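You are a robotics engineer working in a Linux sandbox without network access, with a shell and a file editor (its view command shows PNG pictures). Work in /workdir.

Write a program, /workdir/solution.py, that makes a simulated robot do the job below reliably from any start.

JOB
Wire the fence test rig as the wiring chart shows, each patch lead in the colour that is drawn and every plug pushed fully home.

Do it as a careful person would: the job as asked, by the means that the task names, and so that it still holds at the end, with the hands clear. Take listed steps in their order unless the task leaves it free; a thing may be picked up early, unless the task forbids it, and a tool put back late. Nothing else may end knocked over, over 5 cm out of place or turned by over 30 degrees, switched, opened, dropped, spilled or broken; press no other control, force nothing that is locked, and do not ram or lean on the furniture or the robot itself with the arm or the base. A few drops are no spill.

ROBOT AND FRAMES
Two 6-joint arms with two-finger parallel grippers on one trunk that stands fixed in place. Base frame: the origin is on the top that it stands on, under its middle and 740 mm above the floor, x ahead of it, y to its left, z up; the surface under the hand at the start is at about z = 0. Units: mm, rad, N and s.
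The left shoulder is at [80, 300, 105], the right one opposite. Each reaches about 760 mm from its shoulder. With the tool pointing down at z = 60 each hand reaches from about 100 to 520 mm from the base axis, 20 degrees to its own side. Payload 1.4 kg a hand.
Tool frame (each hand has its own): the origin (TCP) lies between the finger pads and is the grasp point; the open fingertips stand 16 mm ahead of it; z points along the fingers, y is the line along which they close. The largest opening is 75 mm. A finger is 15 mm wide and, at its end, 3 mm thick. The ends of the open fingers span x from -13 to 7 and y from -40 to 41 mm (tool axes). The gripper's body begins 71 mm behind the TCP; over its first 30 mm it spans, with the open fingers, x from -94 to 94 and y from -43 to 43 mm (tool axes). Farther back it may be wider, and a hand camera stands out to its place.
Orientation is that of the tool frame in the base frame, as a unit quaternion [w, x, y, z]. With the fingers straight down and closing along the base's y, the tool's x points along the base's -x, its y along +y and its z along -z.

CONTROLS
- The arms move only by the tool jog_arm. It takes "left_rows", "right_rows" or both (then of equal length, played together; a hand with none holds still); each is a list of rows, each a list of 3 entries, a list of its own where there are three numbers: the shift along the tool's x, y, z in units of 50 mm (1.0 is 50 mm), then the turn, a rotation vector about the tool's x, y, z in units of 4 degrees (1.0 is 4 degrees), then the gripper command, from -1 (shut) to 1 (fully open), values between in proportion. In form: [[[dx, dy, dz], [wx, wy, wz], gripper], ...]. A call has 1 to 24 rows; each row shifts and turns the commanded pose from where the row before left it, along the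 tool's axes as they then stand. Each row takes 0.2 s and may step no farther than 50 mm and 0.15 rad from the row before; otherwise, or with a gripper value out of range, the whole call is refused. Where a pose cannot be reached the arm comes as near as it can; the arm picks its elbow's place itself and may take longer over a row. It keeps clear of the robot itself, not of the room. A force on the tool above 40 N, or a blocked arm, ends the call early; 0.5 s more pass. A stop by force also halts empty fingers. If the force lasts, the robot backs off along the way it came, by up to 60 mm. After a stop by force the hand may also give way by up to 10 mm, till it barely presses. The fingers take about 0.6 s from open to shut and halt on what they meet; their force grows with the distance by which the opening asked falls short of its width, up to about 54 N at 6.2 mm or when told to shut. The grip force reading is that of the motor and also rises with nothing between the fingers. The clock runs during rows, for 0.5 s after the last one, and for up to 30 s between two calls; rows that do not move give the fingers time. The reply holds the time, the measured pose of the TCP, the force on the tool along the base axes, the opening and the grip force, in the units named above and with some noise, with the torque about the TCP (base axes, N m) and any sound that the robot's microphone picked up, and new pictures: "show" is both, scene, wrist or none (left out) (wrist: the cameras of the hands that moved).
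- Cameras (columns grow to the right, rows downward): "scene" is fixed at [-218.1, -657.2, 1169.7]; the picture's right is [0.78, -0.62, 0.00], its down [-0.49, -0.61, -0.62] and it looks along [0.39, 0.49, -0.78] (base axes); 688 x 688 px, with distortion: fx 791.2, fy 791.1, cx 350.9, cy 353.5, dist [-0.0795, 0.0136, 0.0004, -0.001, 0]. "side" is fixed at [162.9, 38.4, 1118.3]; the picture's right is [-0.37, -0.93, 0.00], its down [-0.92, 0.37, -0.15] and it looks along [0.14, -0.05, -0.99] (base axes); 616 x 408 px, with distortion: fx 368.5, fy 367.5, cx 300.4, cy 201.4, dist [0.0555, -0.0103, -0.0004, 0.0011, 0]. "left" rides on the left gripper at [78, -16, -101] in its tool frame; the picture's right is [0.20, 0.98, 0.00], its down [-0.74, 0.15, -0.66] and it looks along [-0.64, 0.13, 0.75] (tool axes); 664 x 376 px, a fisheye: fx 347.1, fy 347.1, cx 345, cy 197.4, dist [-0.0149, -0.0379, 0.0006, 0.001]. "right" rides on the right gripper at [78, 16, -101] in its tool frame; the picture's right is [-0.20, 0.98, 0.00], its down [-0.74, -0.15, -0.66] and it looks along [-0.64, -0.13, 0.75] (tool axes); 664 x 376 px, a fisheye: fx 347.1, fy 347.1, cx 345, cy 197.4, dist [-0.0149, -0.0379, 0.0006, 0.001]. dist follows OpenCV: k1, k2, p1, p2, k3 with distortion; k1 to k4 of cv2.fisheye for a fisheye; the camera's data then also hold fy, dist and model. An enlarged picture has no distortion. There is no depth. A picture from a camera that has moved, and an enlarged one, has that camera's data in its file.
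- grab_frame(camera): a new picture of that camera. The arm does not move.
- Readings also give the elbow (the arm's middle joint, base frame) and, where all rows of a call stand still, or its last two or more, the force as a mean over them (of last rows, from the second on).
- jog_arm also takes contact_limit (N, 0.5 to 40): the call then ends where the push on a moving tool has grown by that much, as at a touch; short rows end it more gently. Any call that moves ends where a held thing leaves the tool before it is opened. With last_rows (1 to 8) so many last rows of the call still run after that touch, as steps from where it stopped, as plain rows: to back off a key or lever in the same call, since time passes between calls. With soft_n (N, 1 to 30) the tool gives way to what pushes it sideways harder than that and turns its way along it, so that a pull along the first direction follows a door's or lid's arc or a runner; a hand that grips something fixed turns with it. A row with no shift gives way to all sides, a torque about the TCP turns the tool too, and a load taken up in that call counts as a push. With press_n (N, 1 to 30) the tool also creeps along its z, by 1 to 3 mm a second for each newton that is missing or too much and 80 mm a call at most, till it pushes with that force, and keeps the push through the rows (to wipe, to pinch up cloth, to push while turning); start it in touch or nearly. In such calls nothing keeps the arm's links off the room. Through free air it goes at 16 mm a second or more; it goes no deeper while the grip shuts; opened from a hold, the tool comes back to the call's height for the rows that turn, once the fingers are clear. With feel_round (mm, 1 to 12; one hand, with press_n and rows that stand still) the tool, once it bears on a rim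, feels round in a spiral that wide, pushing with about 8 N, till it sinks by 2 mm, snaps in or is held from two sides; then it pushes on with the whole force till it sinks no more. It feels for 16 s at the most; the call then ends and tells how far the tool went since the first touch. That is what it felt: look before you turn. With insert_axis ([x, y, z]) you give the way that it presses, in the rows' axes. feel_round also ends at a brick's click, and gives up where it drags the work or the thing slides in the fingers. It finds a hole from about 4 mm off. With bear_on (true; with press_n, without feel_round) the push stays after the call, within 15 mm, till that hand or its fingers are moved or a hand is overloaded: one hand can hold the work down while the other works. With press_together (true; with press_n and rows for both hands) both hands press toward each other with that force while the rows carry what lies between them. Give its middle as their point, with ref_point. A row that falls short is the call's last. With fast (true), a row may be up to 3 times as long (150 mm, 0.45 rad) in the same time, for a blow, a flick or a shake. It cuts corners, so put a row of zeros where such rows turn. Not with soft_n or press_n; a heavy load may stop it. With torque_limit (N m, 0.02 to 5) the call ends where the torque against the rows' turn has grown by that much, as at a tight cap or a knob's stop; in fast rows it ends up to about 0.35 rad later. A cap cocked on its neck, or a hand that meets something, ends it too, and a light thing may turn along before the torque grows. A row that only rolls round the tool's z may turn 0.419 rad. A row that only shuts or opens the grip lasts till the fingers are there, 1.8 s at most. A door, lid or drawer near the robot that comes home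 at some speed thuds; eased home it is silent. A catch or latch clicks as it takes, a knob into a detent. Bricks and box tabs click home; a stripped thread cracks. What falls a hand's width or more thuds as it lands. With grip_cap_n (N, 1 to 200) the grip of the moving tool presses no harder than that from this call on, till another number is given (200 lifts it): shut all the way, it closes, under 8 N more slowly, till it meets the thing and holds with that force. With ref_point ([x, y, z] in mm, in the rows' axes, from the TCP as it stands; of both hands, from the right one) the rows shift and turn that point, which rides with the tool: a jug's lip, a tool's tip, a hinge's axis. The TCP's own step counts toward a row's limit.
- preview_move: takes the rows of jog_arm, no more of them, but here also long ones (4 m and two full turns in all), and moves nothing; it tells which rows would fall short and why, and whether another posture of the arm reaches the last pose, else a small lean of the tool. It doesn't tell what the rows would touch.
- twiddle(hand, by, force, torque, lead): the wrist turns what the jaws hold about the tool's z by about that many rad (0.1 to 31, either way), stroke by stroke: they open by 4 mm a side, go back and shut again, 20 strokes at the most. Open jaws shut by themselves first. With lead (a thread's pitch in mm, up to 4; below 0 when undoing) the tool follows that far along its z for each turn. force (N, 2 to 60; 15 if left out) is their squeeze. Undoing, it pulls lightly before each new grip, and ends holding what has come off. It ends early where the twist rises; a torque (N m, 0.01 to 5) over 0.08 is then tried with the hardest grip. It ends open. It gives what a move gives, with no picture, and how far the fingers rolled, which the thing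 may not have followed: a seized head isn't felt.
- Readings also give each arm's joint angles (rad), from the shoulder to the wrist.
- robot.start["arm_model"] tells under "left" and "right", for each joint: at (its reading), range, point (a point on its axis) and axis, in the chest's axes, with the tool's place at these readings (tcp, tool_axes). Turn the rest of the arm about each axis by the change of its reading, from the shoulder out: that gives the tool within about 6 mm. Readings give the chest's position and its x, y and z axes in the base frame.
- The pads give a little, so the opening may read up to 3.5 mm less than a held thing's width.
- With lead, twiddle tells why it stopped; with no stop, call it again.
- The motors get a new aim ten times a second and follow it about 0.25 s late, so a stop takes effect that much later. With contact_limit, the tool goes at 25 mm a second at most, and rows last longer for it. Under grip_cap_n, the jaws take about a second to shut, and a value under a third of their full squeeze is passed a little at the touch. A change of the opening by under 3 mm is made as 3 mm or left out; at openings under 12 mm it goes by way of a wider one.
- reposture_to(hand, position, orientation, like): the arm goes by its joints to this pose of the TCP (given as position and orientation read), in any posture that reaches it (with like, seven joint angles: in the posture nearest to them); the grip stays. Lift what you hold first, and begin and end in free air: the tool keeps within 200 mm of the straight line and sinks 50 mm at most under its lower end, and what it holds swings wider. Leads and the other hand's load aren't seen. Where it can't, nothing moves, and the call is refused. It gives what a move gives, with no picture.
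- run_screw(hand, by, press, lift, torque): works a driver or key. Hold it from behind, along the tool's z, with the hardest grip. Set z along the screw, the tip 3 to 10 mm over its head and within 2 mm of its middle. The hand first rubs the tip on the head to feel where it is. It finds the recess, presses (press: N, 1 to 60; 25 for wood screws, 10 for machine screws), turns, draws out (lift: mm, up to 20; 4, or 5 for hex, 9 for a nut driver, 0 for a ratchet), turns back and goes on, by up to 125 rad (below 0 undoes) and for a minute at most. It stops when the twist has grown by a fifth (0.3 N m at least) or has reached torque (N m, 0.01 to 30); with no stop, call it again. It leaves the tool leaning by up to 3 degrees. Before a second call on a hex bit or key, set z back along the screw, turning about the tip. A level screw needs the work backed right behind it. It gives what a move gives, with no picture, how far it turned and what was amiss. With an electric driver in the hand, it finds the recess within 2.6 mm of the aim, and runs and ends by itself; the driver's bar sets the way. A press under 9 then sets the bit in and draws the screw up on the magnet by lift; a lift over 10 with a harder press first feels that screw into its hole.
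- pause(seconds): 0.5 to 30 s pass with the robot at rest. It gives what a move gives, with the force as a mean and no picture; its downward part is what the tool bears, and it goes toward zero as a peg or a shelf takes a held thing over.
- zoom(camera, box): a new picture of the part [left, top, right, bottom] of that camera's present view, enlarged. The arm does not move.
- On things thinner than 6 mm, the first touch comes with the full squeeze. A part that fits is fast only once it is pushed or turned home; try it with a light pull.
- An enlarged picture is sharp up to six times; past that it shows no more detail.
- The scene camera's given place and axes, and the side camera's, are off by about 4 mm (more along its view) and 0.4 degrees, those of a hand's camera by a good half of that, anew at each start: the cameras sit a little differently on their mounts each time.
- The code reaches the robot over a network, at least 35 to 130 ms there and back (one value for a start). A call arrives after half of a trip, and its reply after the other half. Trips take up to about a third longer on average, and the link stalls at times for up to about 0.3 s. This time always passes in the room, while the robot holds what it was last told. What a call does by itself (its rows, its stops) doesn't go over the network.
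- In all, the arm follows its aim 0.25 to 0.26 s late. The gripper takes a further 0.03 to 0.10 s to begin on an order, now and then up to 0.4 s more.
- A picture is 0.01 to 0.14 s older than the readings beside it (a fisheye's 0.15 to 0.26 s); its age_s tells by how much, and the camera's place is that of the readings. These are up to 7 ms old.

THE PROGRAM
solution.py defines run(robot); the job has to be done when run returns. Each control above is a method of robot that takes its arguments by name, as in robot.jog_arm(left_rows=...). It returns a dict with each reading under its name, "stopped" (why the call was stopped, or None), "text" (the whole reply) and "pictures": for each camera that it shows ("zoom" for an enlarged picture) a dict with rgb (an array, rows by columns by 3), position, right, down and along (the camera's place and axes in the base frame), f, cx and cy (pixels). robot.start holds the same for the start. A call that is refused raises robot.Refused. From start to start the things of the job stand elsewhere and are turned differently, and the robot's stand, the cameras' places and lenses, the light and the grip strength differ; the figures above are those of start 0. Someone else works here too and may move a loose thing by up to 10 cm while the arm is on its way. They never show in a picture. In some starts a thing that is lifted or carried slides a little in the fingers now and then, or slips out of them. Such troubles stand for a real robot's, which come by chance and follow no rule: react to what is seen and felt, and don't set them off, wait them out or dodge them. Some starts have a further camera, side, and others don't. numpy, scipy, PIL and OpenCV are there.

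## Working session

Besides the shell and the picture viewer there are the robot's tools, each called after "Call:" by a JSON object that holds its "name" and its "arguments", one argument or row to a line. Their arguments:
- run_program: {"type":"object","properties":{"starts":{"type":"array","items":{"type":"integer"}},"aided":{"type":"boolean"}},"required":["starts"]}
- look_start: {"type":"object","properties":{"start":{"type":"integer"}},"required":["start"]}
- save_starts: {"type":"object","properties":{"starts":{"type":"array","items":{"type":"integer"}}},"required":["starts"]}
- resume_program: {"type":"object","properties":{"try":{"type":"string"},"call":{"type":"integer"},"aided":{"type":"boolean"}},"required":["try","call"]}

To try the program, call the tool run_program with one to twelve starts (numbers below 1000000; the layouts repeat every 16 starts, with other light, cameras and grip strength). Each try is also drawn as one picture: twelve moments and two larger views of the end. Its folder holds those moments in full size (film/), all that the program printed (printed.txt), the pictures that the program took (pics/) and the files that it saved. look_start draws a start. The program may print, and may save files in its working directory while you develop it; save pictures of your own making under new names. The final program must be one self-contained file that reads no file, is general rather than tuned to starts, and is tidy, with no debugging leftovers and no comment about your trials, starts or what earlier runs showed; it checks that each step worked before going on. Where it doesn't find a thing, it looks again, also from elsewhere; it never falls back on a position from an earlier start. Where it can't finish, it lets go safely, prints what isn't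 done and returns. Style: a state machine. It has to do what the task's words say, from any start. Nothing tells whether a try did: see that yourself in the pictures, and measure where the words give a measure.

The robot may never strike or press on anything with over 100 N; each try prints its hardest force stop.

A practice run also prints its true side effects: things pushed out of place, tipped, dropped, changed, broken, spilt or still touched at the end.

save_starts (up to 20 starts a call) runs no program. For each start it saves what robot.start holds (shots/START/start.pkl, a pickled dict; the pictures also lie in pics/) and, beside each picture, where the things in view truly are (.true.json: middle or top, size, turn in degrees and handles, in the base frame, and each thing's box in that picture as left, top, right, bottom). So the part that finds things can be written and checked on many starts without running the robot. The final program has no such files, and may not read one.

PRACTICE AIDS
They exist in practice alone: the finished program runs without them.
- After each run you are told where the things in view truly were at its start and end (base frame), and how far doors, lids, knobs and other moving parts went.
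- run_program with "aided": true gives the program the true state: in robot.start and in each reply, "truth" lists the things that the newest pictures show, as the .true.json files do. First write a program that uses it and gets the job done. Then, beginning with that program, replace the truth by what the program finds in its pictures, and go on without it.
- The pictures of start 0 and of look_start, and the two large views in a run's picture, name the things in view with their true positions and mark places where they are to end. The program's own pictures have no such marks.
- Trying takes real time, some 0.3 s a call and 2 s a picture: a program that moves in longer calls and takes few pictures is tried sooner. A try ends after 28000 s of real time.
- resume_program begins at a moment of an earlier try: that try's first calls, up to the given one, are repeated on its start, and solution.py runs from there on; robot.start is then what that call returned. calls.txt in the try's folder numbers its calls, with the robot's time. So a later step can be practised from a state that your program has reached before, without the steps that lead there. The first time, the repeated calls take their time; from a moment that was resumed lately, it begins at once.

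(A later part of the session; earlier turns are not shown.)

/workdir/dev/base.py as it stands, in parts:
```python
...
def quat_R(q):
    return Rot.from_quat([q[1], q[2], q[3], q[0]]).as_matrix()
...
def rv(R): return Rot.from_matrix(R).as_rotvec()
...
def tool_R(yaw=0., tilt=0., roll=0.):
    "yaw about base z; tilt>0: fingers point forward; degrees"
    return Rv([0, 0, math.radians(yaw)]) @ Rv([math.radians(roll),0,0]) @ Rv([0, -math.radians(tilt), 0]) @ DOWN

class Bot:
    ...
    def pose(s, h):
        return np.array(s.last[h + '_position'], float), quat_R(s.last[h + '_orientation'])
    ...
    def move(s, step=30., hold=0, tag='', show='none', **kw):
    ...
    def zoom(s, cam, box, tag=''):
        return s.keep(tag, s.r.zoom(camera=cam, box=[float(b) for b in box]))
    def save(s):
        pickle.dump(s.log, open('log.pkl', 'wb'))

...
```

Call:
{"name": "run_program", "arguments": {
  "starts": [0],
  "aided": true
}}

```text
start 0: the program ran to its end; ended at 12 s after 17 calls; force stops 0; side effects: none; picture: runs/002_start0/film.png
truly, at the start (base frame, mm): red patch lead middle [206.0, 272.0, 3.0]; red plug middle [314.0, 252.0, 7.0], turned -114.0 degrees; red plug middle [294.0, 207.0, 7.0], turned -114.0 degrees; black patch lead middle [282.0, 417.0, 3.0]; black plug middle [393.0, 415.0, 7.0], turned -104.0 degrees; black plug middle [380.0, 366.0, 7.0], turned -104.0 degrees; red patch lead middle [230.0, -12.0, 5.0]; red plug middle [322.0, 47.0, 7.0], turned -68.0 degrees; red plug middle [339.0, 4.0, 7.0], turned -73.0 degrees; black patch lead middle [270.0, 125.0, 3.0]; black plug middle [370.0, 172.0, 7.0], turned -78.0 degrees; black plug middle [381.0, 124.0, 7.0], turned -78.0 degrees; red patch lead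 middle [252.0, -293.0, 6.0]; red plug middle [349.0, -243.0, 7.0], turned -74.0 degrees; red plug middle [362.0, -284.0, 8.0], turned -77.0 degrees; black patch lead middle [247.0, -49.0, 3.0]
truly, at the end (base frame, mm): red patch lead middle [206.0, 272.0, 3.0]; red plug middle [314.0, 252.0, 7.0], turned -114.0 degrees; red plug middle [294.0, 207.0, 7.0], turned -114.0 degrees; black patch lead middle [282.0, 417.0, 3.0]; black plug middle [393.0, 415.0, 7.0], turned -104.0 degrees; black plug middle [380.0, 366.0, 7.0], turned -104.0 degrees; red patch lead middle [230.0, -12.0, 5.0]; red plug middle [322.0, 47.0, 7.0], turned -68.0 degrees; red plug middle [339.0, 4.0, 7.0], turned -73.0 degrees; black patch lead middle [270.0, 125.0, 3.0]; black plug middle [370.0, 172.0, 7.0], turned -78.0 degrees; black plug middle [381.0, 124.0, 7.0], turned -78.0 degrees; red patch lead middle [252.0, -293.0, 6.0]; red plug middle [349.0, -243.0, 7.0], turned -74.0 degrees; red plug middle [362.0, -284.0, 8.0], turned -77.0 degrees; black patch lead middle [247.0, -49.0, 3.0]
-0.003]
left_contact_force: [0.2, -0.6, -0.6]
left_mean force: [0.16, 0.28, -0.03]
left_torque: [0.02, 0.01, 0.03]
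left_gripper_width: 75.1
left_grip_force: 0.1
left_joint angles: [0.01, 0.077, 0.0, 1.705, 1.377, 1.564, 0.01]
left_elbow: [100.1, 300.0, 368.0]
right_position: [397.2, -296.0, 120.9]
right_orientation: [-0.016, 0.0, 1.0, 0.002]
right_contact_force: [-0.1, -0.3, 0.1]
right_mean force: [-0.05, 0.02, -0.02]
right_torque: [-0.02, 0.05, 0.01]
right_gripper_width: 75.1
right_grip_force: 0.1
right_joint angles: [0.009, 0.459, 0.0, 1.281, 1.431, 1.566, 0.009]
right_elbow: [197.0, -298.7, 342.1]
left joints allow a turn about the tool's z of: [2.094, -2.094]
right joints allow a turn about the tool's z of: [2.094, -2.094]
chest position: [0.1, 0.1, 105.0]
chest axes: [[1.0, 0.0, 0.0], [0.0, 1.0, 0.0], [0.0, 0.0, 1.0]]
up left t 3.6 cmd [300 300 200] err [  2.2  -3.5 -24.5] rot [-0.34  0.46  0.  ] F [0.3, -0.3, 0.2] w 75.1 0.0 None
up right t 3.6 cmd [ 330 -300  200] err [ 27.8   2.7 -34.9] rot [ 0.23  0.46 -0.11] F [3.6, 0.8, 0.9] w 75.1 0.1 None
surv left t 5.5 cmd [250 200 150] err [  0.5  -3.2 -22. ] rot [-0.46  0.57 -0.23] F [1.3, -0.8, 1.1] w 75.1 0.0 None
surv right t 5.5 cmd [ 250 -200  150] err [ 25.7   1.5 -32. ] rot [0.34 0.92 0.11] F [2.1, 0.6, 0.6] w 75.1 0.0 None
taken
dict_keys(['stopped', 'text', 'taken', 'truth', 'pictures'])
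2.21 times; it has an f, cx and cy of its own
{'position': array([-218.1, -657.2, 1169.7]), 'right': array([ 0.78, -0.62,  0.  ]), 'down': array([-0.49, -0.61, -0.62]), 'along': array([ 0.39,  0.49, -0.78]), 'f': 1746.0, 'cx': -75.4, 'cy': 609.1, 'age_s': 0.094} (688, 688, 3)
front left t 8.0 cmd [330  60  90] err [ -1.5   1.7 -23.6] rot [ 0.06  0.55 -0.34] F [-1.8, 1.7, -0.7] w 75.1 0.1 None
3.09 times; it has an f, cx and cy of its own
{'position': array([220.3,  46.6, 135. ]), 'right': array([-0.19,  0.98, -0.07]), 'down': array([0.48, 0.15, 0.86]), 'along': array([ 0.86,  0.13, -0.5 ]), 'f': 1073.9, 'cx': 377.4, 'cy': 322.7, 'age_s': 0.154} (664, 664, 3)
{'position': array([220.4,  46.6, 135. ]), 'right': array([-0.19,  0.98, -0.07]), 'down': array([0.48, 0.15, 0.86]), 'along': array([ 0.86,  0.13, -0.5 ]), 'f': 364.7, 'cx': 361.1, 'cy': 377.7, 'age_s': 0.177} (664, 664, 3)
side left t 12.0 cmd [330 120  90] err [ -0.7  -0.2 -22.3] rot [ 0.11 -0.23  0.11] F [-2.2, 0.9, -0.9] w 15.4 0.1 None
side right t 12.0 cmd [330 -60 130] err [ 24.6  -0.4 -30.6] rot [-0.17  0.28 -0.52] F [-2.2, -2.0, -0.3] w 75.1 0.0 None
```

```bash
cd /workdir; ls -R runs/002_start0 | head -70; cat runs/002_start0/calls.txt; python3 -c "
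import pickle
L=pickle.load(open('runs/002_start0/log.pkl','rb'))
for t,r in L:
    if t in('up','side'): print(r['text']); print(r.keys())
"; cat runs/002_start0/pics/*zoom*.json | head -c 1500
```

```text
runs/002_start0:
calls.txt
film
film.png
log.pkl
pics
printed.txt
solution.py

runs/002_start0/film:
00_0s.png
01_0s.png
02_6s.png
03_6s.png
04_6s.png
05_6s.png
06_12s.png
07_12s.png
08_12s.png
09_12s.png
10_12s.png
11_12s.png

runs/002_start0/pics:
000_left.json
000_left.png
000_right.json
000_right.png
000_scene.json
000_scene.png
000_side.json
000_side.png
006_left.json
006_left.png
007_right.json
007_right.png
008_scene.json
008_scene.png
009_zoom.json
009_zoom.png
011_left.json
011_left.png
012_zoom.json
012_zoom.png
013_zoom.json
013_zoom.png
016_right.json
016_right.png
017_zoom.json
017_zoom.png
018_left.json
018_left.png
019_scene.json
019_scene.png
1 1.2 s jog_arm
2 2.4 s jog_arm
3 3.6 s jog_arm
4 5.5 s jog_arm
5 5.6 s grab_frame
6 5.7 s grab_frame
7 5.7 s grab_frame
8 5.8 s zoom
9 8.0 s jog_arm
10 8.0 s grab_frame
11 8.1 s zoom
12 8.2 s zoom
13 12.0 s jog_arm
14 12.1 s grab_frame
15 12.1 s zoom
16 12.2 s grab_frame
17 12.3 s grab_frame
time: 3.6
left_position: [302.2, 296.5, 175.5]
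left_orientation: [-0.004, 0.0, 1.0, -0.003]
left_contact_force: [0.3, -0.3, 0.2]
left_torque: [-0.04, 0.0, 0.01]
left_gripper_width: 75.1
left_grip_force: 0.0
left_joint angles: [0.009, 0.077, 0.0, 1.545, 1.527, 1.566, 0.009]
left_elbow: [100.1, 300.0, 368.0]
left hand out of reach, approached as far as the arm can: row 3 (row 3: joint 4 at its end (1 is at the shoulder); short by 8.0 mm and 0.0 rad)
right_position: [357.8, -297.3, 165.1]
right_orientation: [-0.004, 0.001, 1.0, 0.002]
right_contact_force: [3.6, 0.8, 0.9]
right_torque: [-0.03, -0.02, -0.06]
right_gripper_width: 75.1
right_grip_force: 0.1
right_joint angles: [0.005, 0.293, 0.0, 1.33, 1.527, 1.567, 0.009]
right_elbow: [155.9, -299.0, 358.2]
right hand out of reach, approached as far as the arm can: row 3 (row 3: joint 4 at its end (1 is at the shoulder); short by 15.0 mm and 0.0 rad)
left joints allow a turn about the tool's z of: [1.92, -1.92]
right joints allow a turn about the tool's z of: [2.094, -2.094]
chest position: [0.1, 0.1, 105.0]
chest axes: [[1.0, 0.0, 0.0], [0.0, 1.0, 0.0], [0.0, 0.0, 1.0]]
dict_keys(['stopped', 'text', 'time', 'left_position', 'left_orientation', 'left_contact_force', 'left_torque', 'left_gripper_width', 'left_grip_force', 'left_joint angles', 'left_elbow', 'left hand out of reach, approached as far as the arm can', 'right_position', 'right_orientation', 'right_contact_force', 'right_torque', 'right_gripper_width', 'right_grip_force', 'right_joint angles', 'right_elbow', 'right hand out of reach, approached as far as the arm can', "left joints allow a turn about the tool's z of", "right joints allow a turn about the tool's z of", 'chest position', 'chest axes', 'truth', 'pictures'])
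time: 12.0
left_position: [329.3, 119.8, 67.7]
left_orientation: [0.002, -0.001, 1.0, 0.001]
left_contact_force: [-2.2, 0.9, -0.9]
left_mean force: [-3.09, 1.41, -0.89]
left_torque: [0.0, -0.04, 0.01]
left_gripper_width: 15.4
left_grip_force: 0.1
left_joint angles: [0.524, 0.358, 0.0, 1.628, 1.154, 1.574, 0.527]
left_elbow: [157.0, 243.9, 351.9]
right_position: [354.6, -60.4, 99.4]
right_orientation: [0.151, -0.687, 0.694, 0.153]
right_contact_force: [-2.2, -2.0, -0.3]
right_mean force: [-2.89, -2.21, -1.15]
right_torque: [0.01, -0.02, 0.0]
right_gripper_width: 75.1
right_grip_force: 0.0
right_joint angles: [0.616, 0.274, 0.0, 1.613, 0.995, 1.22, -0.897]
right_elbow: [134.2, -247.0, 359.0]
left joints allow a turn about the tool's z of: [2.618, -1.571]
right joints allow a turn about the tool's z of: [3.142, -1.047]
chest position: [0.1, 0.1, 105.0]
chest axes: [[1.0, 0.0, 0.0], [0.0, 1.0, 0.0], [0.0, 0.0, 1.0]]
dict_keys(['stopped', 'text', 'time', 'left_position', 'left_orientation', 'left_contact_force', 'left_mean force', 'left_torque', 'left_gripper_width', 'left_grip_force', 'left_joint angles', 'left_elbow', 'right_position', 'right_orientation', 'right_contact_force', 'right_mean force', 'right_torque', 'right_gripper_width', 'right_grip_force', 'right_joint angles', 'right_elbow', "left joints allow a turn about the tool's z of", "right joints allow a turn about the tool's z of", 'chest position', 'chest axes', 'truth', 'pictures'])
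{"position": [-218.1, -657.2, 1169.7], "right": [0.7813, -0.6241, 0.0], "down": [-0.4881, -0.6111, -0.6231], "along": [0.3889, 0.4869, -0.7821], "f": 1746.0, "cx": -75.4, "cy": 609.1, "age_s": 0.094}{"position": [220.3, 46.6, 135.0], "right": [-0.1862, 0.9802, -0.068], "down": [0.4803, 0.1511, 0.864], "along": [0.8571, 0.1282, -0.4989], "f": 1073.9, "cx": 377.4, "cy": 322.7, "age_s": 0.154}{"position": [220.4, 46.6, 135.0], "right": [-0.1862, 0.9802, -0.068], "down": [0.4802, 0.1511, 0.864], "along": [0.8571, 0.1282, -0.4989], "f": 364.7, "cx": 361.1, "cy": 377.7, "age_s": 0.177}{"position": [337.1, -173.5, 157.1], "right": [-0.9771, 0.1917, 0.0921], "down": [0.1624, 0.3928, 0.9051], "along": [0.1373, 0.8994, -0.4149], "f": 650.2, "cx": 318.8, "cy": 299.2, "age_s": 0.208}
```

View /workdir/runs/002_start0/film.png

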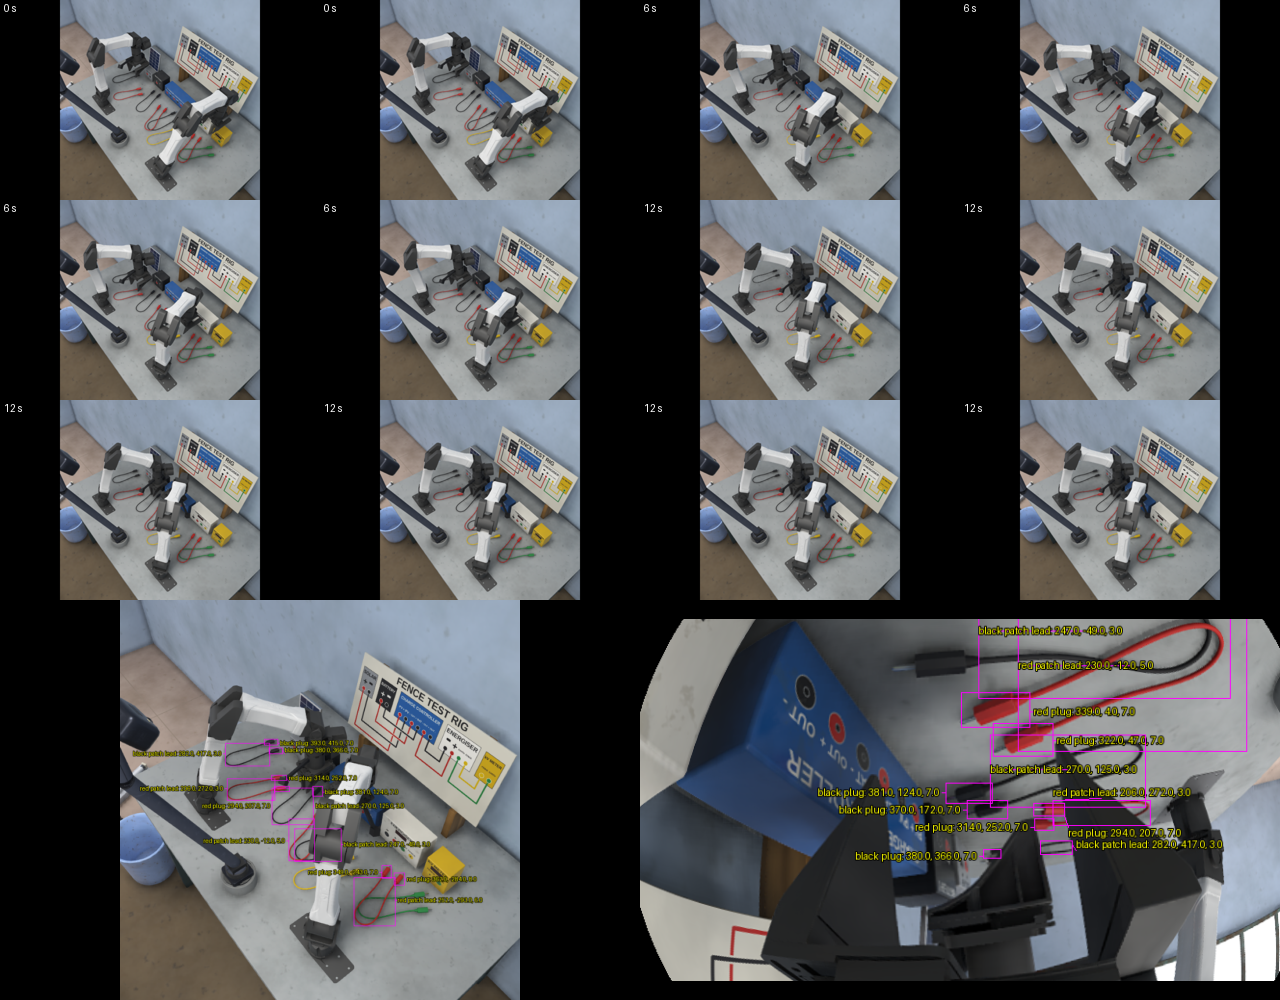

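```bash
cd /workdir; python3 -c "
import cv2, numpy as np
p='runs/002_start0/pics/'
r=lambda n: cv2.imread(p+n+'.png')
a=np.hstack([cv2.resize(r('009_zoom'),(664,664)), r('012_zoom')[::-1,::-1]])
b=np.hstack([r('017_zoom')[::-1,::-1], r('013_zoom')[::-1,::-1]])
c=np.hstack([r('011_left')[::-1,::-1], r('018_left')[::-1,::-1]])
cv2.imwrite('v/a.png', np.vstack([a,b,c]))
"
```

```text
(no output)
```

View /workdir/v/a.png

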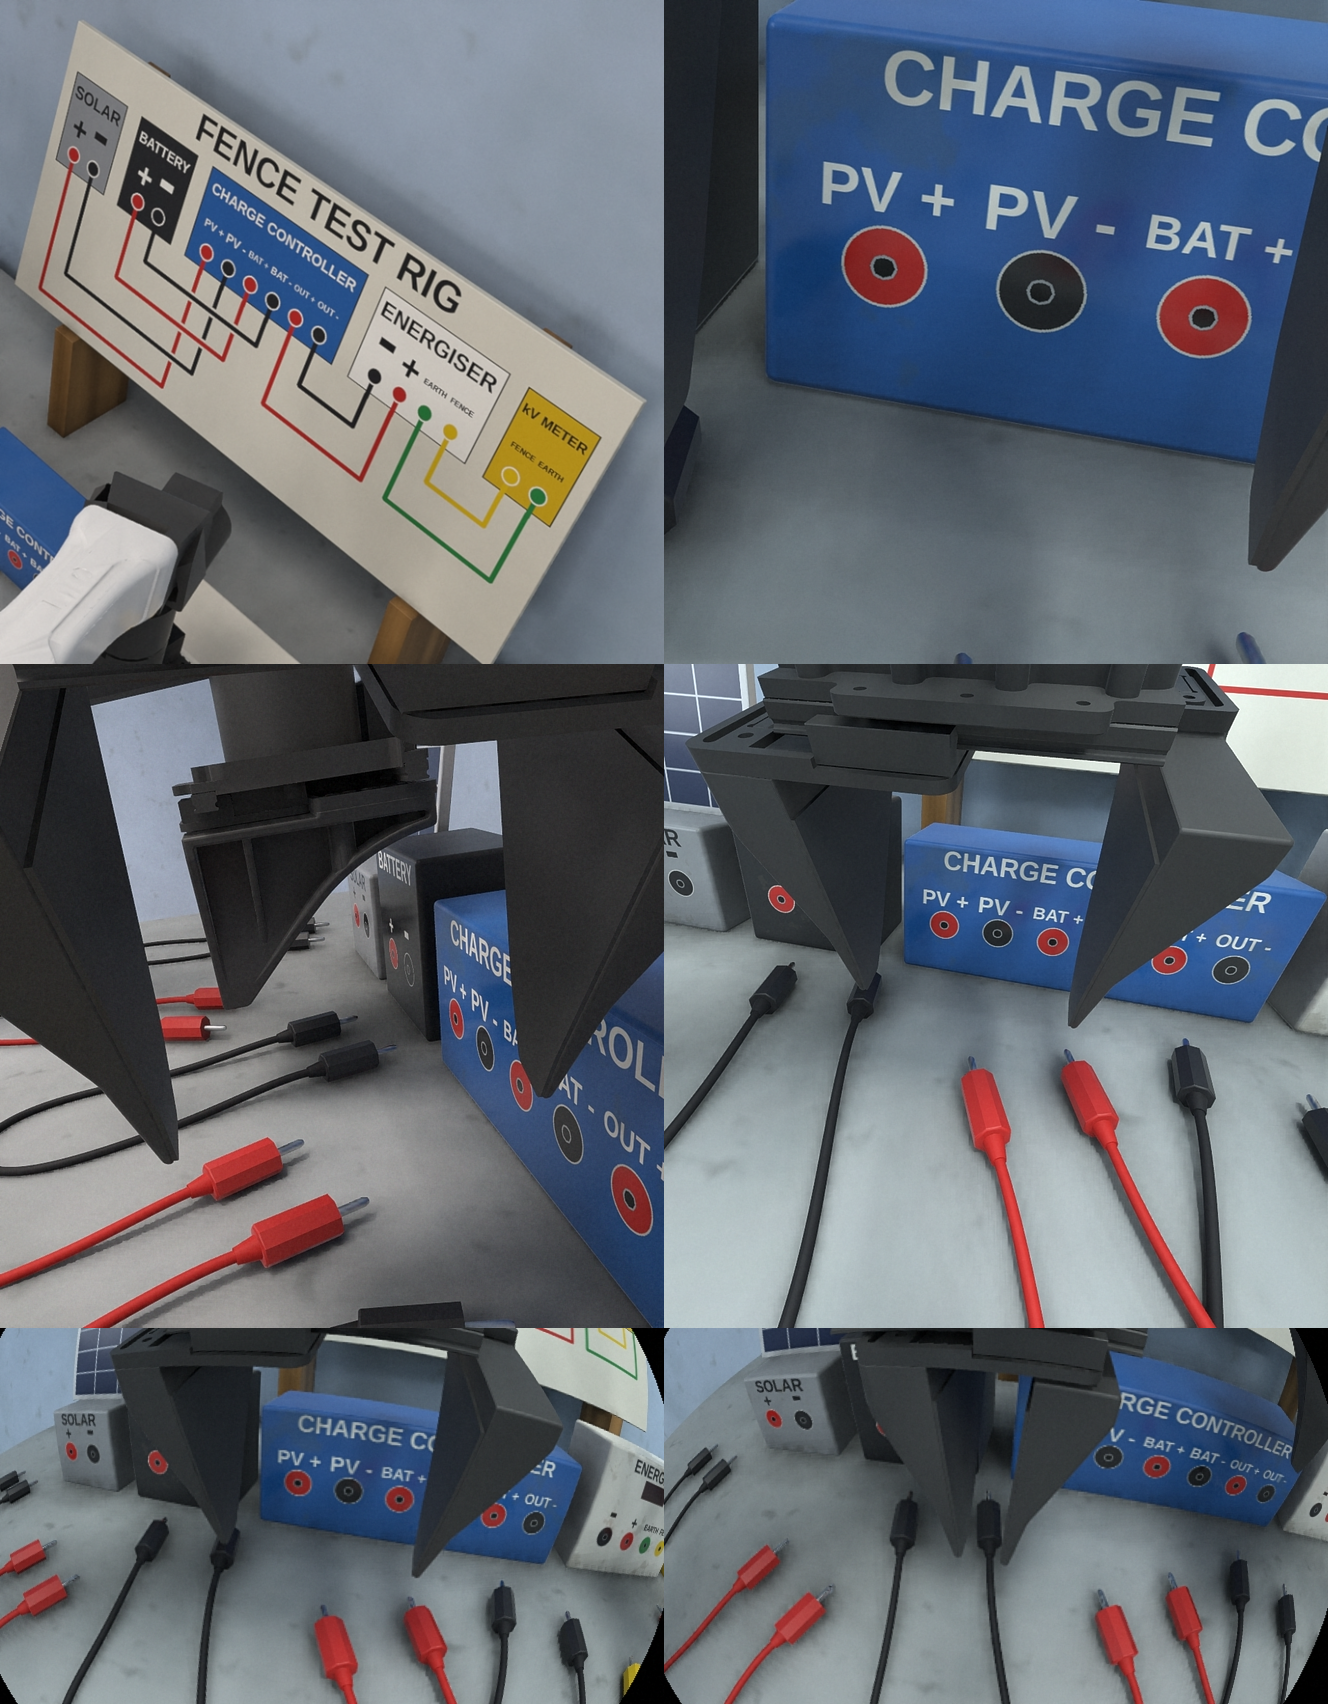

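```bash
cd /workdir; cat >> dev/base.py <<'EOF'

def axis_R(a, t):
    K = np.array([[0, -a[2], a[1]], [a[2], 0, -a[0]], [-a[1], a[0], 0]])
    return np.eye(3) + math.sin(t) * K + (1 - math.cos(t)) * K @ K
class Kin:
    J = [0, 1, 3, 4, 5, 6]
    def __init__(s, start, h):
        m = start['arm_model'][h]; o = np.array([0, 0, 105.])
        s.at = np.array(m['at'])[s.J]; s.lim = np.array(m['range'])[s.J]
        s.pt = np.array(m['point'])[s.J] + o; ax = np.array(m['axis'])[s.J]; s.ax = ax / np.linalg.norm(ax, axis=1)[:, None]
        s.p0 = np.array(m['tcp']) + o; s.R0 = Rot.from_matrix(np.array(m['tool_axes']).T).as_matrix()
    def fk(s, q, jac=False):
        R = np.eye(3); t = np.zeros(3); A = []; P = []
        for i in range(6):
            A.append(R @ s.ax[i]); P.append(R @ s.pt[i] + t)
            Ri = axis_R(s.ax[i], q[i] - s.at[i]); t = t + R @ (s.pt[i] - Ri @ s.pt[i]); R = R @ Ri
        p = R @ s.p0 + t; Rt = R @ s.R0
        if not jac: return p, Rt
        A = np.array(A); P = np.array(P)
        return p, Rt, np.vstack([np.cross(A, p - P).T, A.T]), P
    def ik(s, p, R, q=None):
        q = np.array(s.at if q is None else q, float); W = np.array([1, 1, 1, 200, 200, 200.])
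        for it in range(40):
            pc, Rc, Jm, _ = s.fk(q, True); e = np.r_[p - pc, rv(R @ Rc.T)] * W
            if np.linalg.norm(e) < 0.02: break
            Jw = Jm * W[:, None]; d = np.linalg.solve(Jw.T @ Jw + 25 * np.eye(6), Jw.T @ e)
            q = q + d * min(1, 0.4 / np.abs(d).max())
        mar = min((q - s.lim[:, 0]).min(), (s.lim[:, 1] - q).min())
        return q, (mar if np.linalg.norm(e) < 0.5 else -9)
EOF
cat > dev/k1.py <<'EOF'
import sys; sys.path.insert(0,'dev')
from base import *
st=pickle.load(open('shots/0/start.pkl','rb'))
K={h:Kin(st,h) for h in('left','right')}
L=pickle.load(open('runs/002_start0/log.pkl','rb'))
for t,r in L:
    if 'left_position' in r:
        for h in K:
            p,R=K[h].fk(np.array(r[h+'_joint angles'])[Kin.J]); print(t,h,p-r[h+'_position'],np.degrees(rv(R@quat_R(r[h+'_orientation']).T)))
k=K['left']
for tilt in (0,40):
  for x in (200,250,300,350,400,450,520):
    s=f'tilt {tilt} x {x}: '
    for y in (500,400,300,200,100,0,-100,-200):
        ok=[]
        for sg in (1,-1):
            q=None; last=None
            for yaw in range(0,181,10):
                q,m=k.ik(np.array([x,y,18.]),tool_R(sg*yaw,tilt),q)
                if m<0.03: break
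                last=sg*yaw
            ok.append(last)
        s+=f'{y}:{ok} '
    print(s)
for tilt in (-30,0,10,20,40):
    s=f'tilt {tilt} max z: '
    for x in (150,200,250,300,350,400,450):
        q=None;last=None
        for z in range(20,500,10):
            q,m=k.ik(np.array([x,300.,z]),tool_R(0,tilt),q)
            if m>0.02: last=z
        s+=f'{x}:{last} '
    print(s)
EOF
python3 dev/k1.py
```

```text
still left [ 0.06 -0.16  0.19] [-0.04 -0.03  0.01]
still right [ 0.32  0.23 -0.21] [ 0.03 -0.14 -0.  ]
still left [ 0.06 -0.16  0.19] [-0.04 -0.03  0.01]
still right [ 0.32  0.23 -0.21] [ 0.03 -0.14 -0.  ]
up left [0.08 0.08 0.19] [ 0.07 -0.03  0.01]
up right [ 0.24 -0.18 -0.11] [-0.02  0.03 -0.11]
surv left [ 0.49 -0.08  0.05] [-0.04 -0.02  0.01]
surv right [-0.16  0.1  -0.39] [-0.03 -0.03 -0.  ]
front left [-0.41  0.25  0.04] [-0.04  0.08 -0.  ]
front right [-0.06  0.1  -0.39] [ 0.09 -0.03 -0.  ]
side left [-0.19 -0.27  0.25] [-0.    0.06  0.06]
side right [-0.04 -0.6  -0.32] [-0.01  0.1  -0.06]
tilt 0 x 200: 500:[180, -70] 400:[160, -90] 300:[130, -130] 200:[90, -160] 100:[70, -180] 0:[50, -180] -100:[50, -180] -200:[None, None] 
tilt 0 x 250: 500:[170, -70] 400:[150, -90] 300:[120, -120] 200:[90, -150] 100:[70, -170] 0:[60, -180] -100:[50, -180] -200:[None, None] 
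tilt 0 x 300: 500:[160, -80] 400:[140, -100] 300:[120, -120] 200:[100, -140] 100:[80, -160] 0:[70, -170] -100:[60, -40] -200:[None, None] 
tilt 0 x 350: 500:[150, -80] 400:[140, -100] 300:[120, -120] 200:[100, -140] 100:[80, -150] 0:[70, -160] -100:[None, None] -200:[None, None] 
tilt 0 x 400: 500:[150, -90] 400:[130, -100] 300:[120, -120] 200:[100, -130] 100:[90, -150] 0:[70, -160] -100:[None, None] -200:[None, None] 
tilt 0 x 450: 500:[140, -90] 400:[130, -100] 300:[120, -120] 200:[100, -130] 100:[90, -140] 0:[None, None] -100:[None, None] -200:[None, None] 
tilt 0 x 520: 500:[None, None] 400:[None, None] 300:[120, -120] 200:[None, None] 100:[None, None] 0:[None, None] -100:[None, None] -200:[None, None] 
tilt 40 x 200: 500:[140, -30] 400:[120, -50] 300:[80, -80] 200:[50, -120] 100:[30, -140] 0:[30, -160] -100:[30, -170] -200:[0, -150] 
tilt 40 x 250: 500:[140, -40] 400:[110, -60] 300:[80, -80] 200:[60, -110] 100:[40, -140] 0:[40, -150] -100:[30, -160] -200:[0, -140] 
tilt 40 x 300: 500:[130, -50] 400:[110, -70] 300:[90, -90] 200:[70, -110] 100:[50, -130] 0:[40, -150] -100:[30, -150] -200:[0, -130] 
tilt 40 x 350: 500:[130, -60] 400:[110, -70] 300:[90, -90] 200:[70, -110] 100:[60, -130] 0:[50, -140] -100:[30, -140] -200:[None, None] 
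tilt 40 x 400: 500:[130, -70] 400:[110, -80] 300:[90, -90] 200:[80, -110] 100:[70, -130] 0:[50, -130] -100:[30, -120] -200:[None, None] 
tilt 40 x 450: 500:[120, -70] 400:[110, -80] 300:[100, -100] 200:[80, -110] 100:[70, -120] 0:[50, -120] -100:[20, -110] -200:[None, None] 
tilt 40 x 520: 500:[110, -60] 400:[100, -80] 300:[90, -90] 200:[80, -100] 100:[60, -110] 0:[30, -100] -100:[0, 0] -200:[None, None] 
tilt -30 max z: 150:90 200:90 250:80 300:50 350:None 400:None 450:None 
tilt 0 max z: 150:130 200:160 250:170 300:170 350:160 400:140 450:110 
tilt 10 max z: 150:150 200:180 250:200 300:210 350:210 400:190 450:170 
tilt 20 max z: 150:170 200:210 250:240 300:250 350:250 400:240 450:230 
tilt 40 max z: 150:240 200:290 250:320 300:340 350:350 400:340 450:330 
```

```bash
cd /workdir; cat >> dev/base.py <<'EOF'

def goto(b, h, p, R, g=None, **kw):
    b.cmd[h] = b.pose(h) if kw.pop('sync', False) else b.cmd[h]
    return b.move(**{h: (p, R) if g is None else (p, R, g)}, **kw)
EOF
cat > dev/e2.py <<'EOF'
def run(robot):
    b = Bot(robot)
    WIDE = [150, 10, 540, 376]
    try:
        b.move(left=([300, 300, 150], tool_R(0, 25)), right=([330, -300, 150], tool_R(0, 25)), tag='up')
        for h, ys in (('left', (340, 225, 100, 0, -100)), ('right', (-350, -250, -160, -50, 60))):
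            for y in ys:
                goto(b, h, [370, y, 60], tool_R(0, 40), hold=2, tag='face')
                b.zoom(h, [245, 100, 445, 300], 'face_' + h)
                b.zoom(h, WIDE, 'cal_' + h)
            s = 1 if h == 'left' else -1
            for (x, y, z, yaw, tilt) in ((300, 0, 120, 0, 30), (260, 100, 150, 0, 10), (330, 100, 110, -35, 30), (330, 100, 110, 35, 30), (280, 200, 50, 0, 40),
                                         (380, 200, 140, 0, 0), (280, 330, 130, -20, 20), (340, 400, 60, -30, 40), (360, 300, 110, 0, 15), (200, 250, 200, 0, 25)):
                goto(b, h, [x, s * y, z], tool_R(s * yaw, tilt), hold=2, tag='cal')
                b.zoom(h, WIDE, 'cal_' + h)
            goto(b, h, [250, s * 300, 150], tool_R(0, 20), tag='park')
        # small steps
        goto(b, 'left', [370, 100, 50], tool_R(0, 40), hold=2, tag='small')
        for ax in (1, 2, 0):
            for d in (1, 1, 1, 1, 1, -1, -1, -1, -1, -1, -1):
                p = b.cmd['left'][0].copy(); p[ax] += d
                goto(b, 'left', p, tool_R(0, 40), tag='small%d' % ax)
                if ax < 2: b.zoom('left', [290, 130, 400, 240], 'small')
        # finger silhouettes
        b.move(left=([300, 100, 60], tool_R(0, 0), -0.6), right=([300, -100, 60], tool_R(80, 45)), tag='side', hold=2)
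        b.zoom('right', [220, 90, 470, 340], 'finger')
        goto(b, 'left', [300, 100, 60], tool_R(-90, 0), hold=2, tag='side')
        b.zoom('right', [220, 90, 470, 340], 'finger')
        goto(b, 'left', [300, 100, 60], tool_R(0, 40), hold=2, tag='side')
        b.zoom('right', [190, 50, 500, 360], 'finger')
    finally:
        b.save()
EOF
cat dev/base.py dev/e2.py > solution.py
```

```text
(no output)
```

Call:
{"name": "run_program", "arguments": {
  "starts": [0],
  "aided": true
}}

```text
start 0: the program ran to its end; ended at 110 s after 135 calls; force stops 0; side effects: none; picture: runs/003_start0/film.png
truly, at the start (base frame, mm): red patch lead middle [206.0, 272.0, 3.0]; red plug middle [314.0, 252.0, 7.0], turned -114.0 degrees; red plug middle [294.0, 207.0, 7.0], turned -114.0 degrees; black patch lead middle [282.0, 417.0, 3.0]; black plug middle [393.0, 415.0, 7.0], turned -104.0 degrees; black plug middle [380.0, 366.0, 7.0], turned -104.0 degrees; red patch lead middle [230.0, -12.0, 5.0]; red plug middle [322.0, 47.0, 7.0], turned -68.0 degrees; red plug middle [339.0, 4.0, 7.0], turned -73.0 degrees; black patch lead middle [270.0, 125.0, 3.0]; black plug middle [370.0, 172.0, 7.0], turned -78.0 degrees; black plug middle [381.0, 124.0, 7.0], turned -78.0 degrees; red patch lead middle [252.0, -293.0, 6.0]; red plug middle [349.0, -243.0, 7.0], turned -74.0 degrees; red plug middle [362.0, -284.0, 8.0], turned -77.0 degrees; black patch lead middle [247.0, -49.0, 3.0]
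truly, at the end (base frame, mm): red patch lead middle [206.0, 272.0, 3.0]; red plug middle [314.0, 252.0, 7.0], turned -114.0 degrees; red plug middle [294.0, 207.0, 7.0], turned -114.0 degrees; black patch lead middle [282.0, 417.0, 3.0]; black plug middle [393.0, 415.0, 7.0], turned -104.0 degrees; black plug middle [380.0, 366.0, 7.0], turned -104.0 degrees; red patch lead middle [230.0, -12.0, 5.0]; red plug middle [322.0, 47.0, 7.0], turned -68.0 degrees; red plug middle [339.0, 4.0, 7.0], turned -73.0 degrees; black patch lead middle [270.0, 125.0, 3.0]; black plug middle [370.0, 172.0, 7.0], turned -78.0 degrees; black plug middle [381.0, 124.0, 7.0], turned -78.0 degrees; red patch lead middle [252.0, -293.0, 6.0]; red plug middle [349.0, -243.0, 7.0], turned -74.0 degrees; red plug middle [362.0, -284.0, 8.0], turned -77.0 degrees; black patch lead middle [247.0, -49.0, 3.0]
1 None
small2 left t 85.3 cmd [370.  99.  54.] err [-1.1  0.9 -1.7] rot [ 0.04  0.48 -0.11] F [-1.2, 0.3, -0.7] w 75.1 0.1 None
small2 left t 86.1 cmd [370.  99.  53.] err [-1.1  0.8 -0.7] rot [ 0.04  0.48 -0.11] F [-0.2, 0.4, -0.5] w 75.1 0.0 None
small2 left t 86.8 cmd [370.  99.  52.] err [-1.1  0.8  0.2] rot [ 0.04  0.48 -0.11] F [0.3, 0.7, -0.6] w 75.1 0.0 None
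small2 left t 87.6 cmd [370.  99.  51.] err [-0.8  0.5  1.4] rot [-0.11  0.38 -0.04] F [0.5, 0.4, 1.7] w 75.1 0.0 None
small2 left t 88.4 cmd [370.  99.  50.] err [-0.4  0.3  2.6] rot [-0.22  0.23 -0.08] F [0.0, 1.2, -0.5] w 75.1 0.1 None
small2 left t 89.3 cmd [370.  99.  49.] err [0.1 0.2 3.2] rot [-0.32  0.12 -0.12] F [0.3, 0.0, 2.1] w 75.1 0.0 None
small0 left t 90.0 cmd [371.  99.  49.] err [-0.6  0.6  2.8] rot [-0.32  0.12 -0.12] F [0.7, 1.6, 1.0] w 75.1 0.1 None
small0 left t 90.9 cmd [372.  99.  49.] err [-1.4  1.   1.8] rot [-0.15  0.23  0.07] F [-1.8, 1.2, -0.5] w 75.1 0.0 None
small0 left t 91.7 cmd [373.  99.  49.] err [-1.9  1.4  1.3] rot [-0.04  0.27  0.11] F [-1.1, 0.8, -0.1] w 75.1 0.1 None
small0 left t 92.5 cmd [374.  99.  49.] err [-2.9  1.4  1.3] rot [-0.04  0.27  0.11] F [-1.8, 0.5, -0.1] w 75.1 0.1 None
small0 left t 93.4 cmd [375.  99.  49.] err [-3.2  1.7  0. ] rot [0.07 0.48 0.15] F [-3.3, 1.4, 0.9] w 75.1 0.0 None
small0 left t 94.4 cmd [374.  99.  49.] err [-2.2  1.6  0. ] rot [0.07 0.48 0.15] F [-1.2, 0.6, -0.5] w 75.1 0.0 None
small0 left t 95.2 cmd [373.  99.  49.] err [-1.4  1.4  0. ] rot [0.11 0.38 0.04] F [0.1, -0.2, 1.3] w 75.1 0.0 None
small0 left t 96.1 cmd [372.  99.  49.] err [-0.6  1.   0. ] rot [0.11 0.38 0.04] F [-0.2, 0.4, 0.4] w 75.1 0.0 None
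small0 left t 96.9 cmd [371.  99.  49.] err [ 0.1  0.7 -0.1] rot [0.11 0.38 0.04] F [0.7, -0.8, 0.8] w 75.1 0.0 None
small0 left t 97.8 cmd [370.  99.  49.] err [ 0.3  0.1 -0.2] rot [ 0.04  0.38 -0.11] F [1.9, -1.1, 0.1] w 75.1 0.1 None
small0 left t 98.6 cmd [369.  99.  49.] err [ 0.9 -0.5 -0.5] rot [ 0.04  0.38 -0.11] F [1.6, -0.6, 0.0] w 75.1 0.0 None
side left t 102.3 cmd [300 100  60] err [-1.   2.3  0.9] rot [ 0.23 -0.34 -0.11] F [-2.4, 0.1, -0.7] w 15.4 0.1 None
side right t 102.3 cmd [ 300 -100   60] err [-3.5 -3.7 -0.5] rot [-0.42  0.47 -0.36] F [-2.2, -0.8, -0.6] w 75.1 0.2 None
side left t 106.1 cmd [300 100  60] err [ 0.5  1.6 -1.3] rot [0.24 0.24 0.65] F [1.8, -0.5, -0.4] w 15.4 0.0 None
side left t 110.2 cmd [300 100  60] err [-0.1  0.4 -0.8] rot [ 0.26  0.27 -0.39] F [1.6, 0.0, 0.6] w 15.4 0.1 None
```

```bash
cd /workdir; grep -E "^small[01] |^face|^cal" runs/003_start0/printed.txt | cut -c1-125 | head -52; python3 -c "
import cv2, numpy as np, pickle
L=pickle.load(open('runs/003_start0/log.pkl','rb'))
g=lambda t:[r['pictures']['zoom']['rgb'][::-1,::-1,::-1] for tt,r in L if tt==t]
f=[cv2.resize(i,(400,400),interpolation=cv2.INTER_AREA) for i in g('face_left')+g('face_right')]
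cv2.imwrite('v/a.png', np.vstack([np.hstack(f[:5]),np.hstack(f[5:])]))
cv2.imwrite('v/b.png', np.hstack(g('finger')))
"
```

```text
face left t 3.4 cmd [370 340  60] err [ 1.9 -3.3  4.2] rot [0.24 0.01 0.33] F [0.1, -0.9, 2.3] w 75.1 0.2 None
face left t 5.3 cmd [370 225  60] err [-3.  -2.9  0.7] rot [-0.03  0.23 -0.25] F [-2.8, 0.5, -0.3] w 75.1 0.0 None
face left t 7.5 cmd [370 100  60] err [-1.6 -1.3  1.8] rot [-0.28  0.23 -0.23] F [-1.3, 1.9, -0.9] w 75.1 0.1 None
face left t 9.4 cmd [370   0  60] err [ 0.4 -0.2  1.4] rot [-0.43  0.12 -0.16] F [-0.8, 1.3, 0.2] w 75.1 0.0 None
face left t 11.3 cmd [ 370 -100   60] err [-0.5 -0.5  4.5] rot [-0.46  0.12 -0.41] F [-1.9, 3.9, 0.0] w 75.1 0.1 None
cal left t 13.4 cmd [300   0 120] err [ 1.5 -2.9 -1.7] rot [ 0.2  -0.49 -0.3 ] F [1.3, -3.0, 1.0] w 75.1 0.1 None
cal left t 15.3 cmd [260 100 150] err [ 2.2 -2.1 -1.4] rot [ 0.08 -0.55  0.35] F [1.0, -1.3, 1.0] w 75.1 0.0 None
cal left t 17.5 cmd [330 100 110] err [1.4 0.2 0.6] rot [0.44 0.13 0.31] F [1.8, -1.0, 1.6] w 75.1 0.1 None
cal left t 20.8 cmd [330 100 110] err [-0.9  1.5 -0.3] rot [-0.36 -0.11 -0.29] F [-0.9, 2.0, -1.1] w 75.1 0.0 None
cal left t 23.1 cmd [280 200  50] err [ 2.1 -0.6  1.1] rot [0.24 0.01 0.33] F [0.7, -1.9, 1.0] w 75.1 0.0 None
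cal left t 25.3 cmd [380 200 140] err [-1.   0.2  1.6] rot [ 0.34 -0.34  0.34] F [-2.4, -0.1, -1.6] w 75.1 0.1 None
cal left t 27.5 cmd [280 330 130] err [1.1 1.6 0.2] rot [0.3  0.09 0.53] F [1.9, 0.2, 1.6] w 75.1 0.1 None
cal left t 29.4 cmd [340 400  60] err [3.  1.4 3.3] rot [0.27 0.13 0.24] F [0.3, -0.8, 1.0] w 75.1 0.1 None
cal left t 31.6 cmd [360 300 110] err [-1.5  0.8  0.1] rot [-0.34 -0.29 -0.04] F [-3.1, 0.5, -0.4] w 75.1 0.1 None
cal left t 34.1 cmd [200 250 200] err [ 0.1  0.6 -3.1] rot [-0.31  0.18 -0.19] F [0.7, 0.0, -1.7] w 75.1 0.0 None
face right t 37.1 cmd [ 370 -350   60] err [1.1 1.5 2.9] rot [-0.14 -0.13 -0.29] F [0.0, 0.3, 0.7] w 75.1 0.1 None
face right t 39.0 cmd [ 370 -250   60] err [-4.2  0.2 -3.6] rot [0.07 0.38 0.15] F [-1.0, -0.9, -1.2] w 75.1 0.0 None
face right t 40.8 cmd [ 370 -160   60] err [-1.9  0.1 -1. ] rot [ 0.32 -0.13  0.12] F [-1.2, -1.8, -0.5] w 75.1 0.0 None
face right t 42.7 cmd [370 -50  60] err [-1.6 -1.3 -0.5] rot [0.43 0.01 0.16] F [-1.3, -2.4, -0.4] w 75.1 0.0 None
face right t 44.8 cmd [370  60  60] err [-1.6 -0.6  2.2] rot [0.43 0.12 0.16] F [-1.4, -2.5, -0.1] w 75.1 0.2 None
cal right t 46.7 cmd [300   0 120] err [ 1.7  0.6 -2.8] rot [-0.3  -0.27 -0.2 ] F [1.6, 1.5, 0.1] w 75.1 0.1 None
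cal right t 48.6 cmd [ 260 -100  150] err [ 2.5  3.  -2.8] rot [-0.09 -0.1  -0.24] F [1.9, 1.0, 0.6] w 75.1 0.2 None
cal right t 50.8 cmd [ 330 -100  110] err [-0.6  0.8 -1.2] rot [-0.38  0.12 -0.03] F [0.8, 1.9, 0.7] w 75.1 0.1 None
cal right t 54.1 cmd [ 330 -100  110] err [-2.1 -2.5 -0.5] rot [0.38 0.03 0.42] F [-1.2, -2.1, -0.8] w 75.1 0.1 None
cal right t 56.3 cmd [ 280 -200   50] err [0.3 2.1 0.7] rot [-0.14 -0.24 -0.29] F [-0.6, 1.6, 1.7] w 75.1 0.0 None
cal right t 58.6 cmd [ 380 -200  140] err [-3.4  1.1  0.6] rot [-0.34 -0.46 -0.11] F [-2.7, 0.6, -1.3] w 75.1 0.0 None
cal right t 60.8 cmd [ 280 -330  130] err [ 2.7 -1.3  0.1] rot [-0.33  0.06 -0.28] F [0.2, 0.9, 0.8] w 75.1 0.0 None
cal right t 62.7 cmd [ 340 -400   60] err [ 1.9 -0.7 -0.4] rot [-0.48 -0.07 -0.2 ] F [0.9, -0.4, 0.8] w 75.1 0.1 None
cal right t 64.9 cmd [ 360 -300  110] err [-1.7 -0.9 -1.3] rot [ 0.07 -0.06  0.36] F [-1.7, 0.9, -0.2] w 75.1 0.0 None
cal right t 67.4 cmd [ 200 -250  200] err [ 1.   0.  -1.4] rot [0.17 0.51 0.27] F [0.4, -1.3, -1.0] w 75.1 0.0 None
small1 left t 72.2 cmd [370. 101.  50.] err [-1.8  2.2 -0.1] rot [ 0.15  0.63 -0.07] F [-0.6, 0.4, -0.6] w 75.1 0.0 None
small1 left t 73.0 cmd [370. 102.  50.] err [-1.6  1.6 -0.3] rot [ 0.15  0.63 -0.07] F [0.2, 0.5, -0.1] w 75.1 0.1 None
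small1 left t 73.9 cmd [370. 103.  50.] err [-1.   0.2  0. ] rot [0.   0.38 0.  ] F [0.2, -1.3, 0.0] w 75.1 0.0 None
small1 left t 74.7 cmd [370. 104.  50.] err [-0.5 -0.2  0. ] rot [-0.04  0.38  0.11] F [0.3, -0.1, -0.1] w 75.1 0.1 None
small1 left t 75.6 cmd [370. 105.  50.] err [-0.4 -0.4 -0.3] rot [0.11 0.38 0.04] F [1.1, -1.0, 0.5] w 75.1 0.0 None
small1 left t 76.4 cmd [370. 104.  50.] err [-0.5  0.4 -0.3] rot [0.11 0.38 0.04] F [0.9, -0.8, 0.1] w 75.1 0.1 None
small1 left t 77.2 cmd [370. 103.  50.] err [-0.5  1.1 -0.2] rot [0.   0.38 0.  ] F [-0.5, 1.2, 0.0] w 75.1 0.1 None
small1 left t 78.1 cmd [370. 102.  50.] err [-0.8  1.6 -0.1] rot [0.   0.38 0.  ] F [-0.4, 0.4, -0.6] w 75.1 0.1 None
small1 left t 79.0 cmd [370. 101.  50.] err [-1.   2.2 -0.2] rot [ 0.04  0.38 -0.11] F [0.2, 1.3, 0.5] w 75.1 0.1 None
small1 left t 79.8 cmd [370. 100.  50.] err [-1.3  2.3 -0.1] rot [-0.11  0.38 -0.04] F [-1.1, 1.8, -1.1] w 75.1 0.1 None
small1 left t 80.6 cmd [370.  99.  50.] err [-1.5  2.2 -0.7] rot [ 0.04  0.38 -0.11] F [-1.3, 1.0, -0.9] w 75.1 0.1 None
small0 left t 90.0 cmd [371.  99.  49.] err [-0.6  0.6  2.8] rot [-0.32  0.12 -0.12] F [0.7, 1.6, 1.0] w 75.1 0.1 None
small0 left t 90.9 cmd [372.  99.  49.] err [-1.4  1.   1.8] rot [-0.15  0.23  0.07] F [-1.8, 1.2, -0.5] w 75.1 0.0 None
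small0 left t 91.7 cmd [373.  99.  49.] err [-1.9  1.4  1.3] rot [-0.04  0.27  0.11] F [-1.1, 0.8, -0.1] w 75.1 0.1 None
small0 left t 92.5 cmd [374.  99.  49.] err [-2.9  1.4  1.3] rot [-0.04  0.27  0.11] F [-1.8, 0.5, -0.1] w 75.1 0.1 None
small0 left t 93.4 cmd [375.  99.  49.] err [-3.2  1.7  0. ] rot [0.07 0.48 0.15] F [-3.3, 1.4, 0.9] w 75.1 0.0 None
small0 left t 94.4 cmd [374.  99.  49.] err [-2.2  1.6  0. ] rot [0.07 0.48 0.15] F [-1.2, 0.6, -0.5] w 75.1 0.0 None
small0 left t 95.2 cmd [373.  99.  49.] err [-1.4  1.4  0. ] rot [0.11 0.38 0.04] F [0.1, -0.2, 1.3] w 75.1 0.0 None
small0 left t 96.1 cmd [372.  99.  49.] err [-0.6  1.   0. ] rot [0.11 0.38 0.04] F [-0.2, 0.4, 0.4] w 75.1 0.0 None
small0 left t 96.9 cmd [371.  99.  49.] err [ 0.1  0.7 -0.1] rot [0.11 0.38 0.04] F [0.7, -0.8, 0.8] w 75.1 0.0 None
small0 left t 97.8 cmd [370.  99.  49.] err [ 0.3  0.1 -0.2] rot [ 0.04  0.38 -0.11] F [1.9, -1.1, 0.1] w 75.1 0.1 None
small0 left t 98.6 cmd [369.  99.  49.] err [ 0.9 -0.5 -0.5] rot [ 0.04  0.38 -0.11] F [1.6, -0.6, 0.0] w 75.1 0.0 None
```

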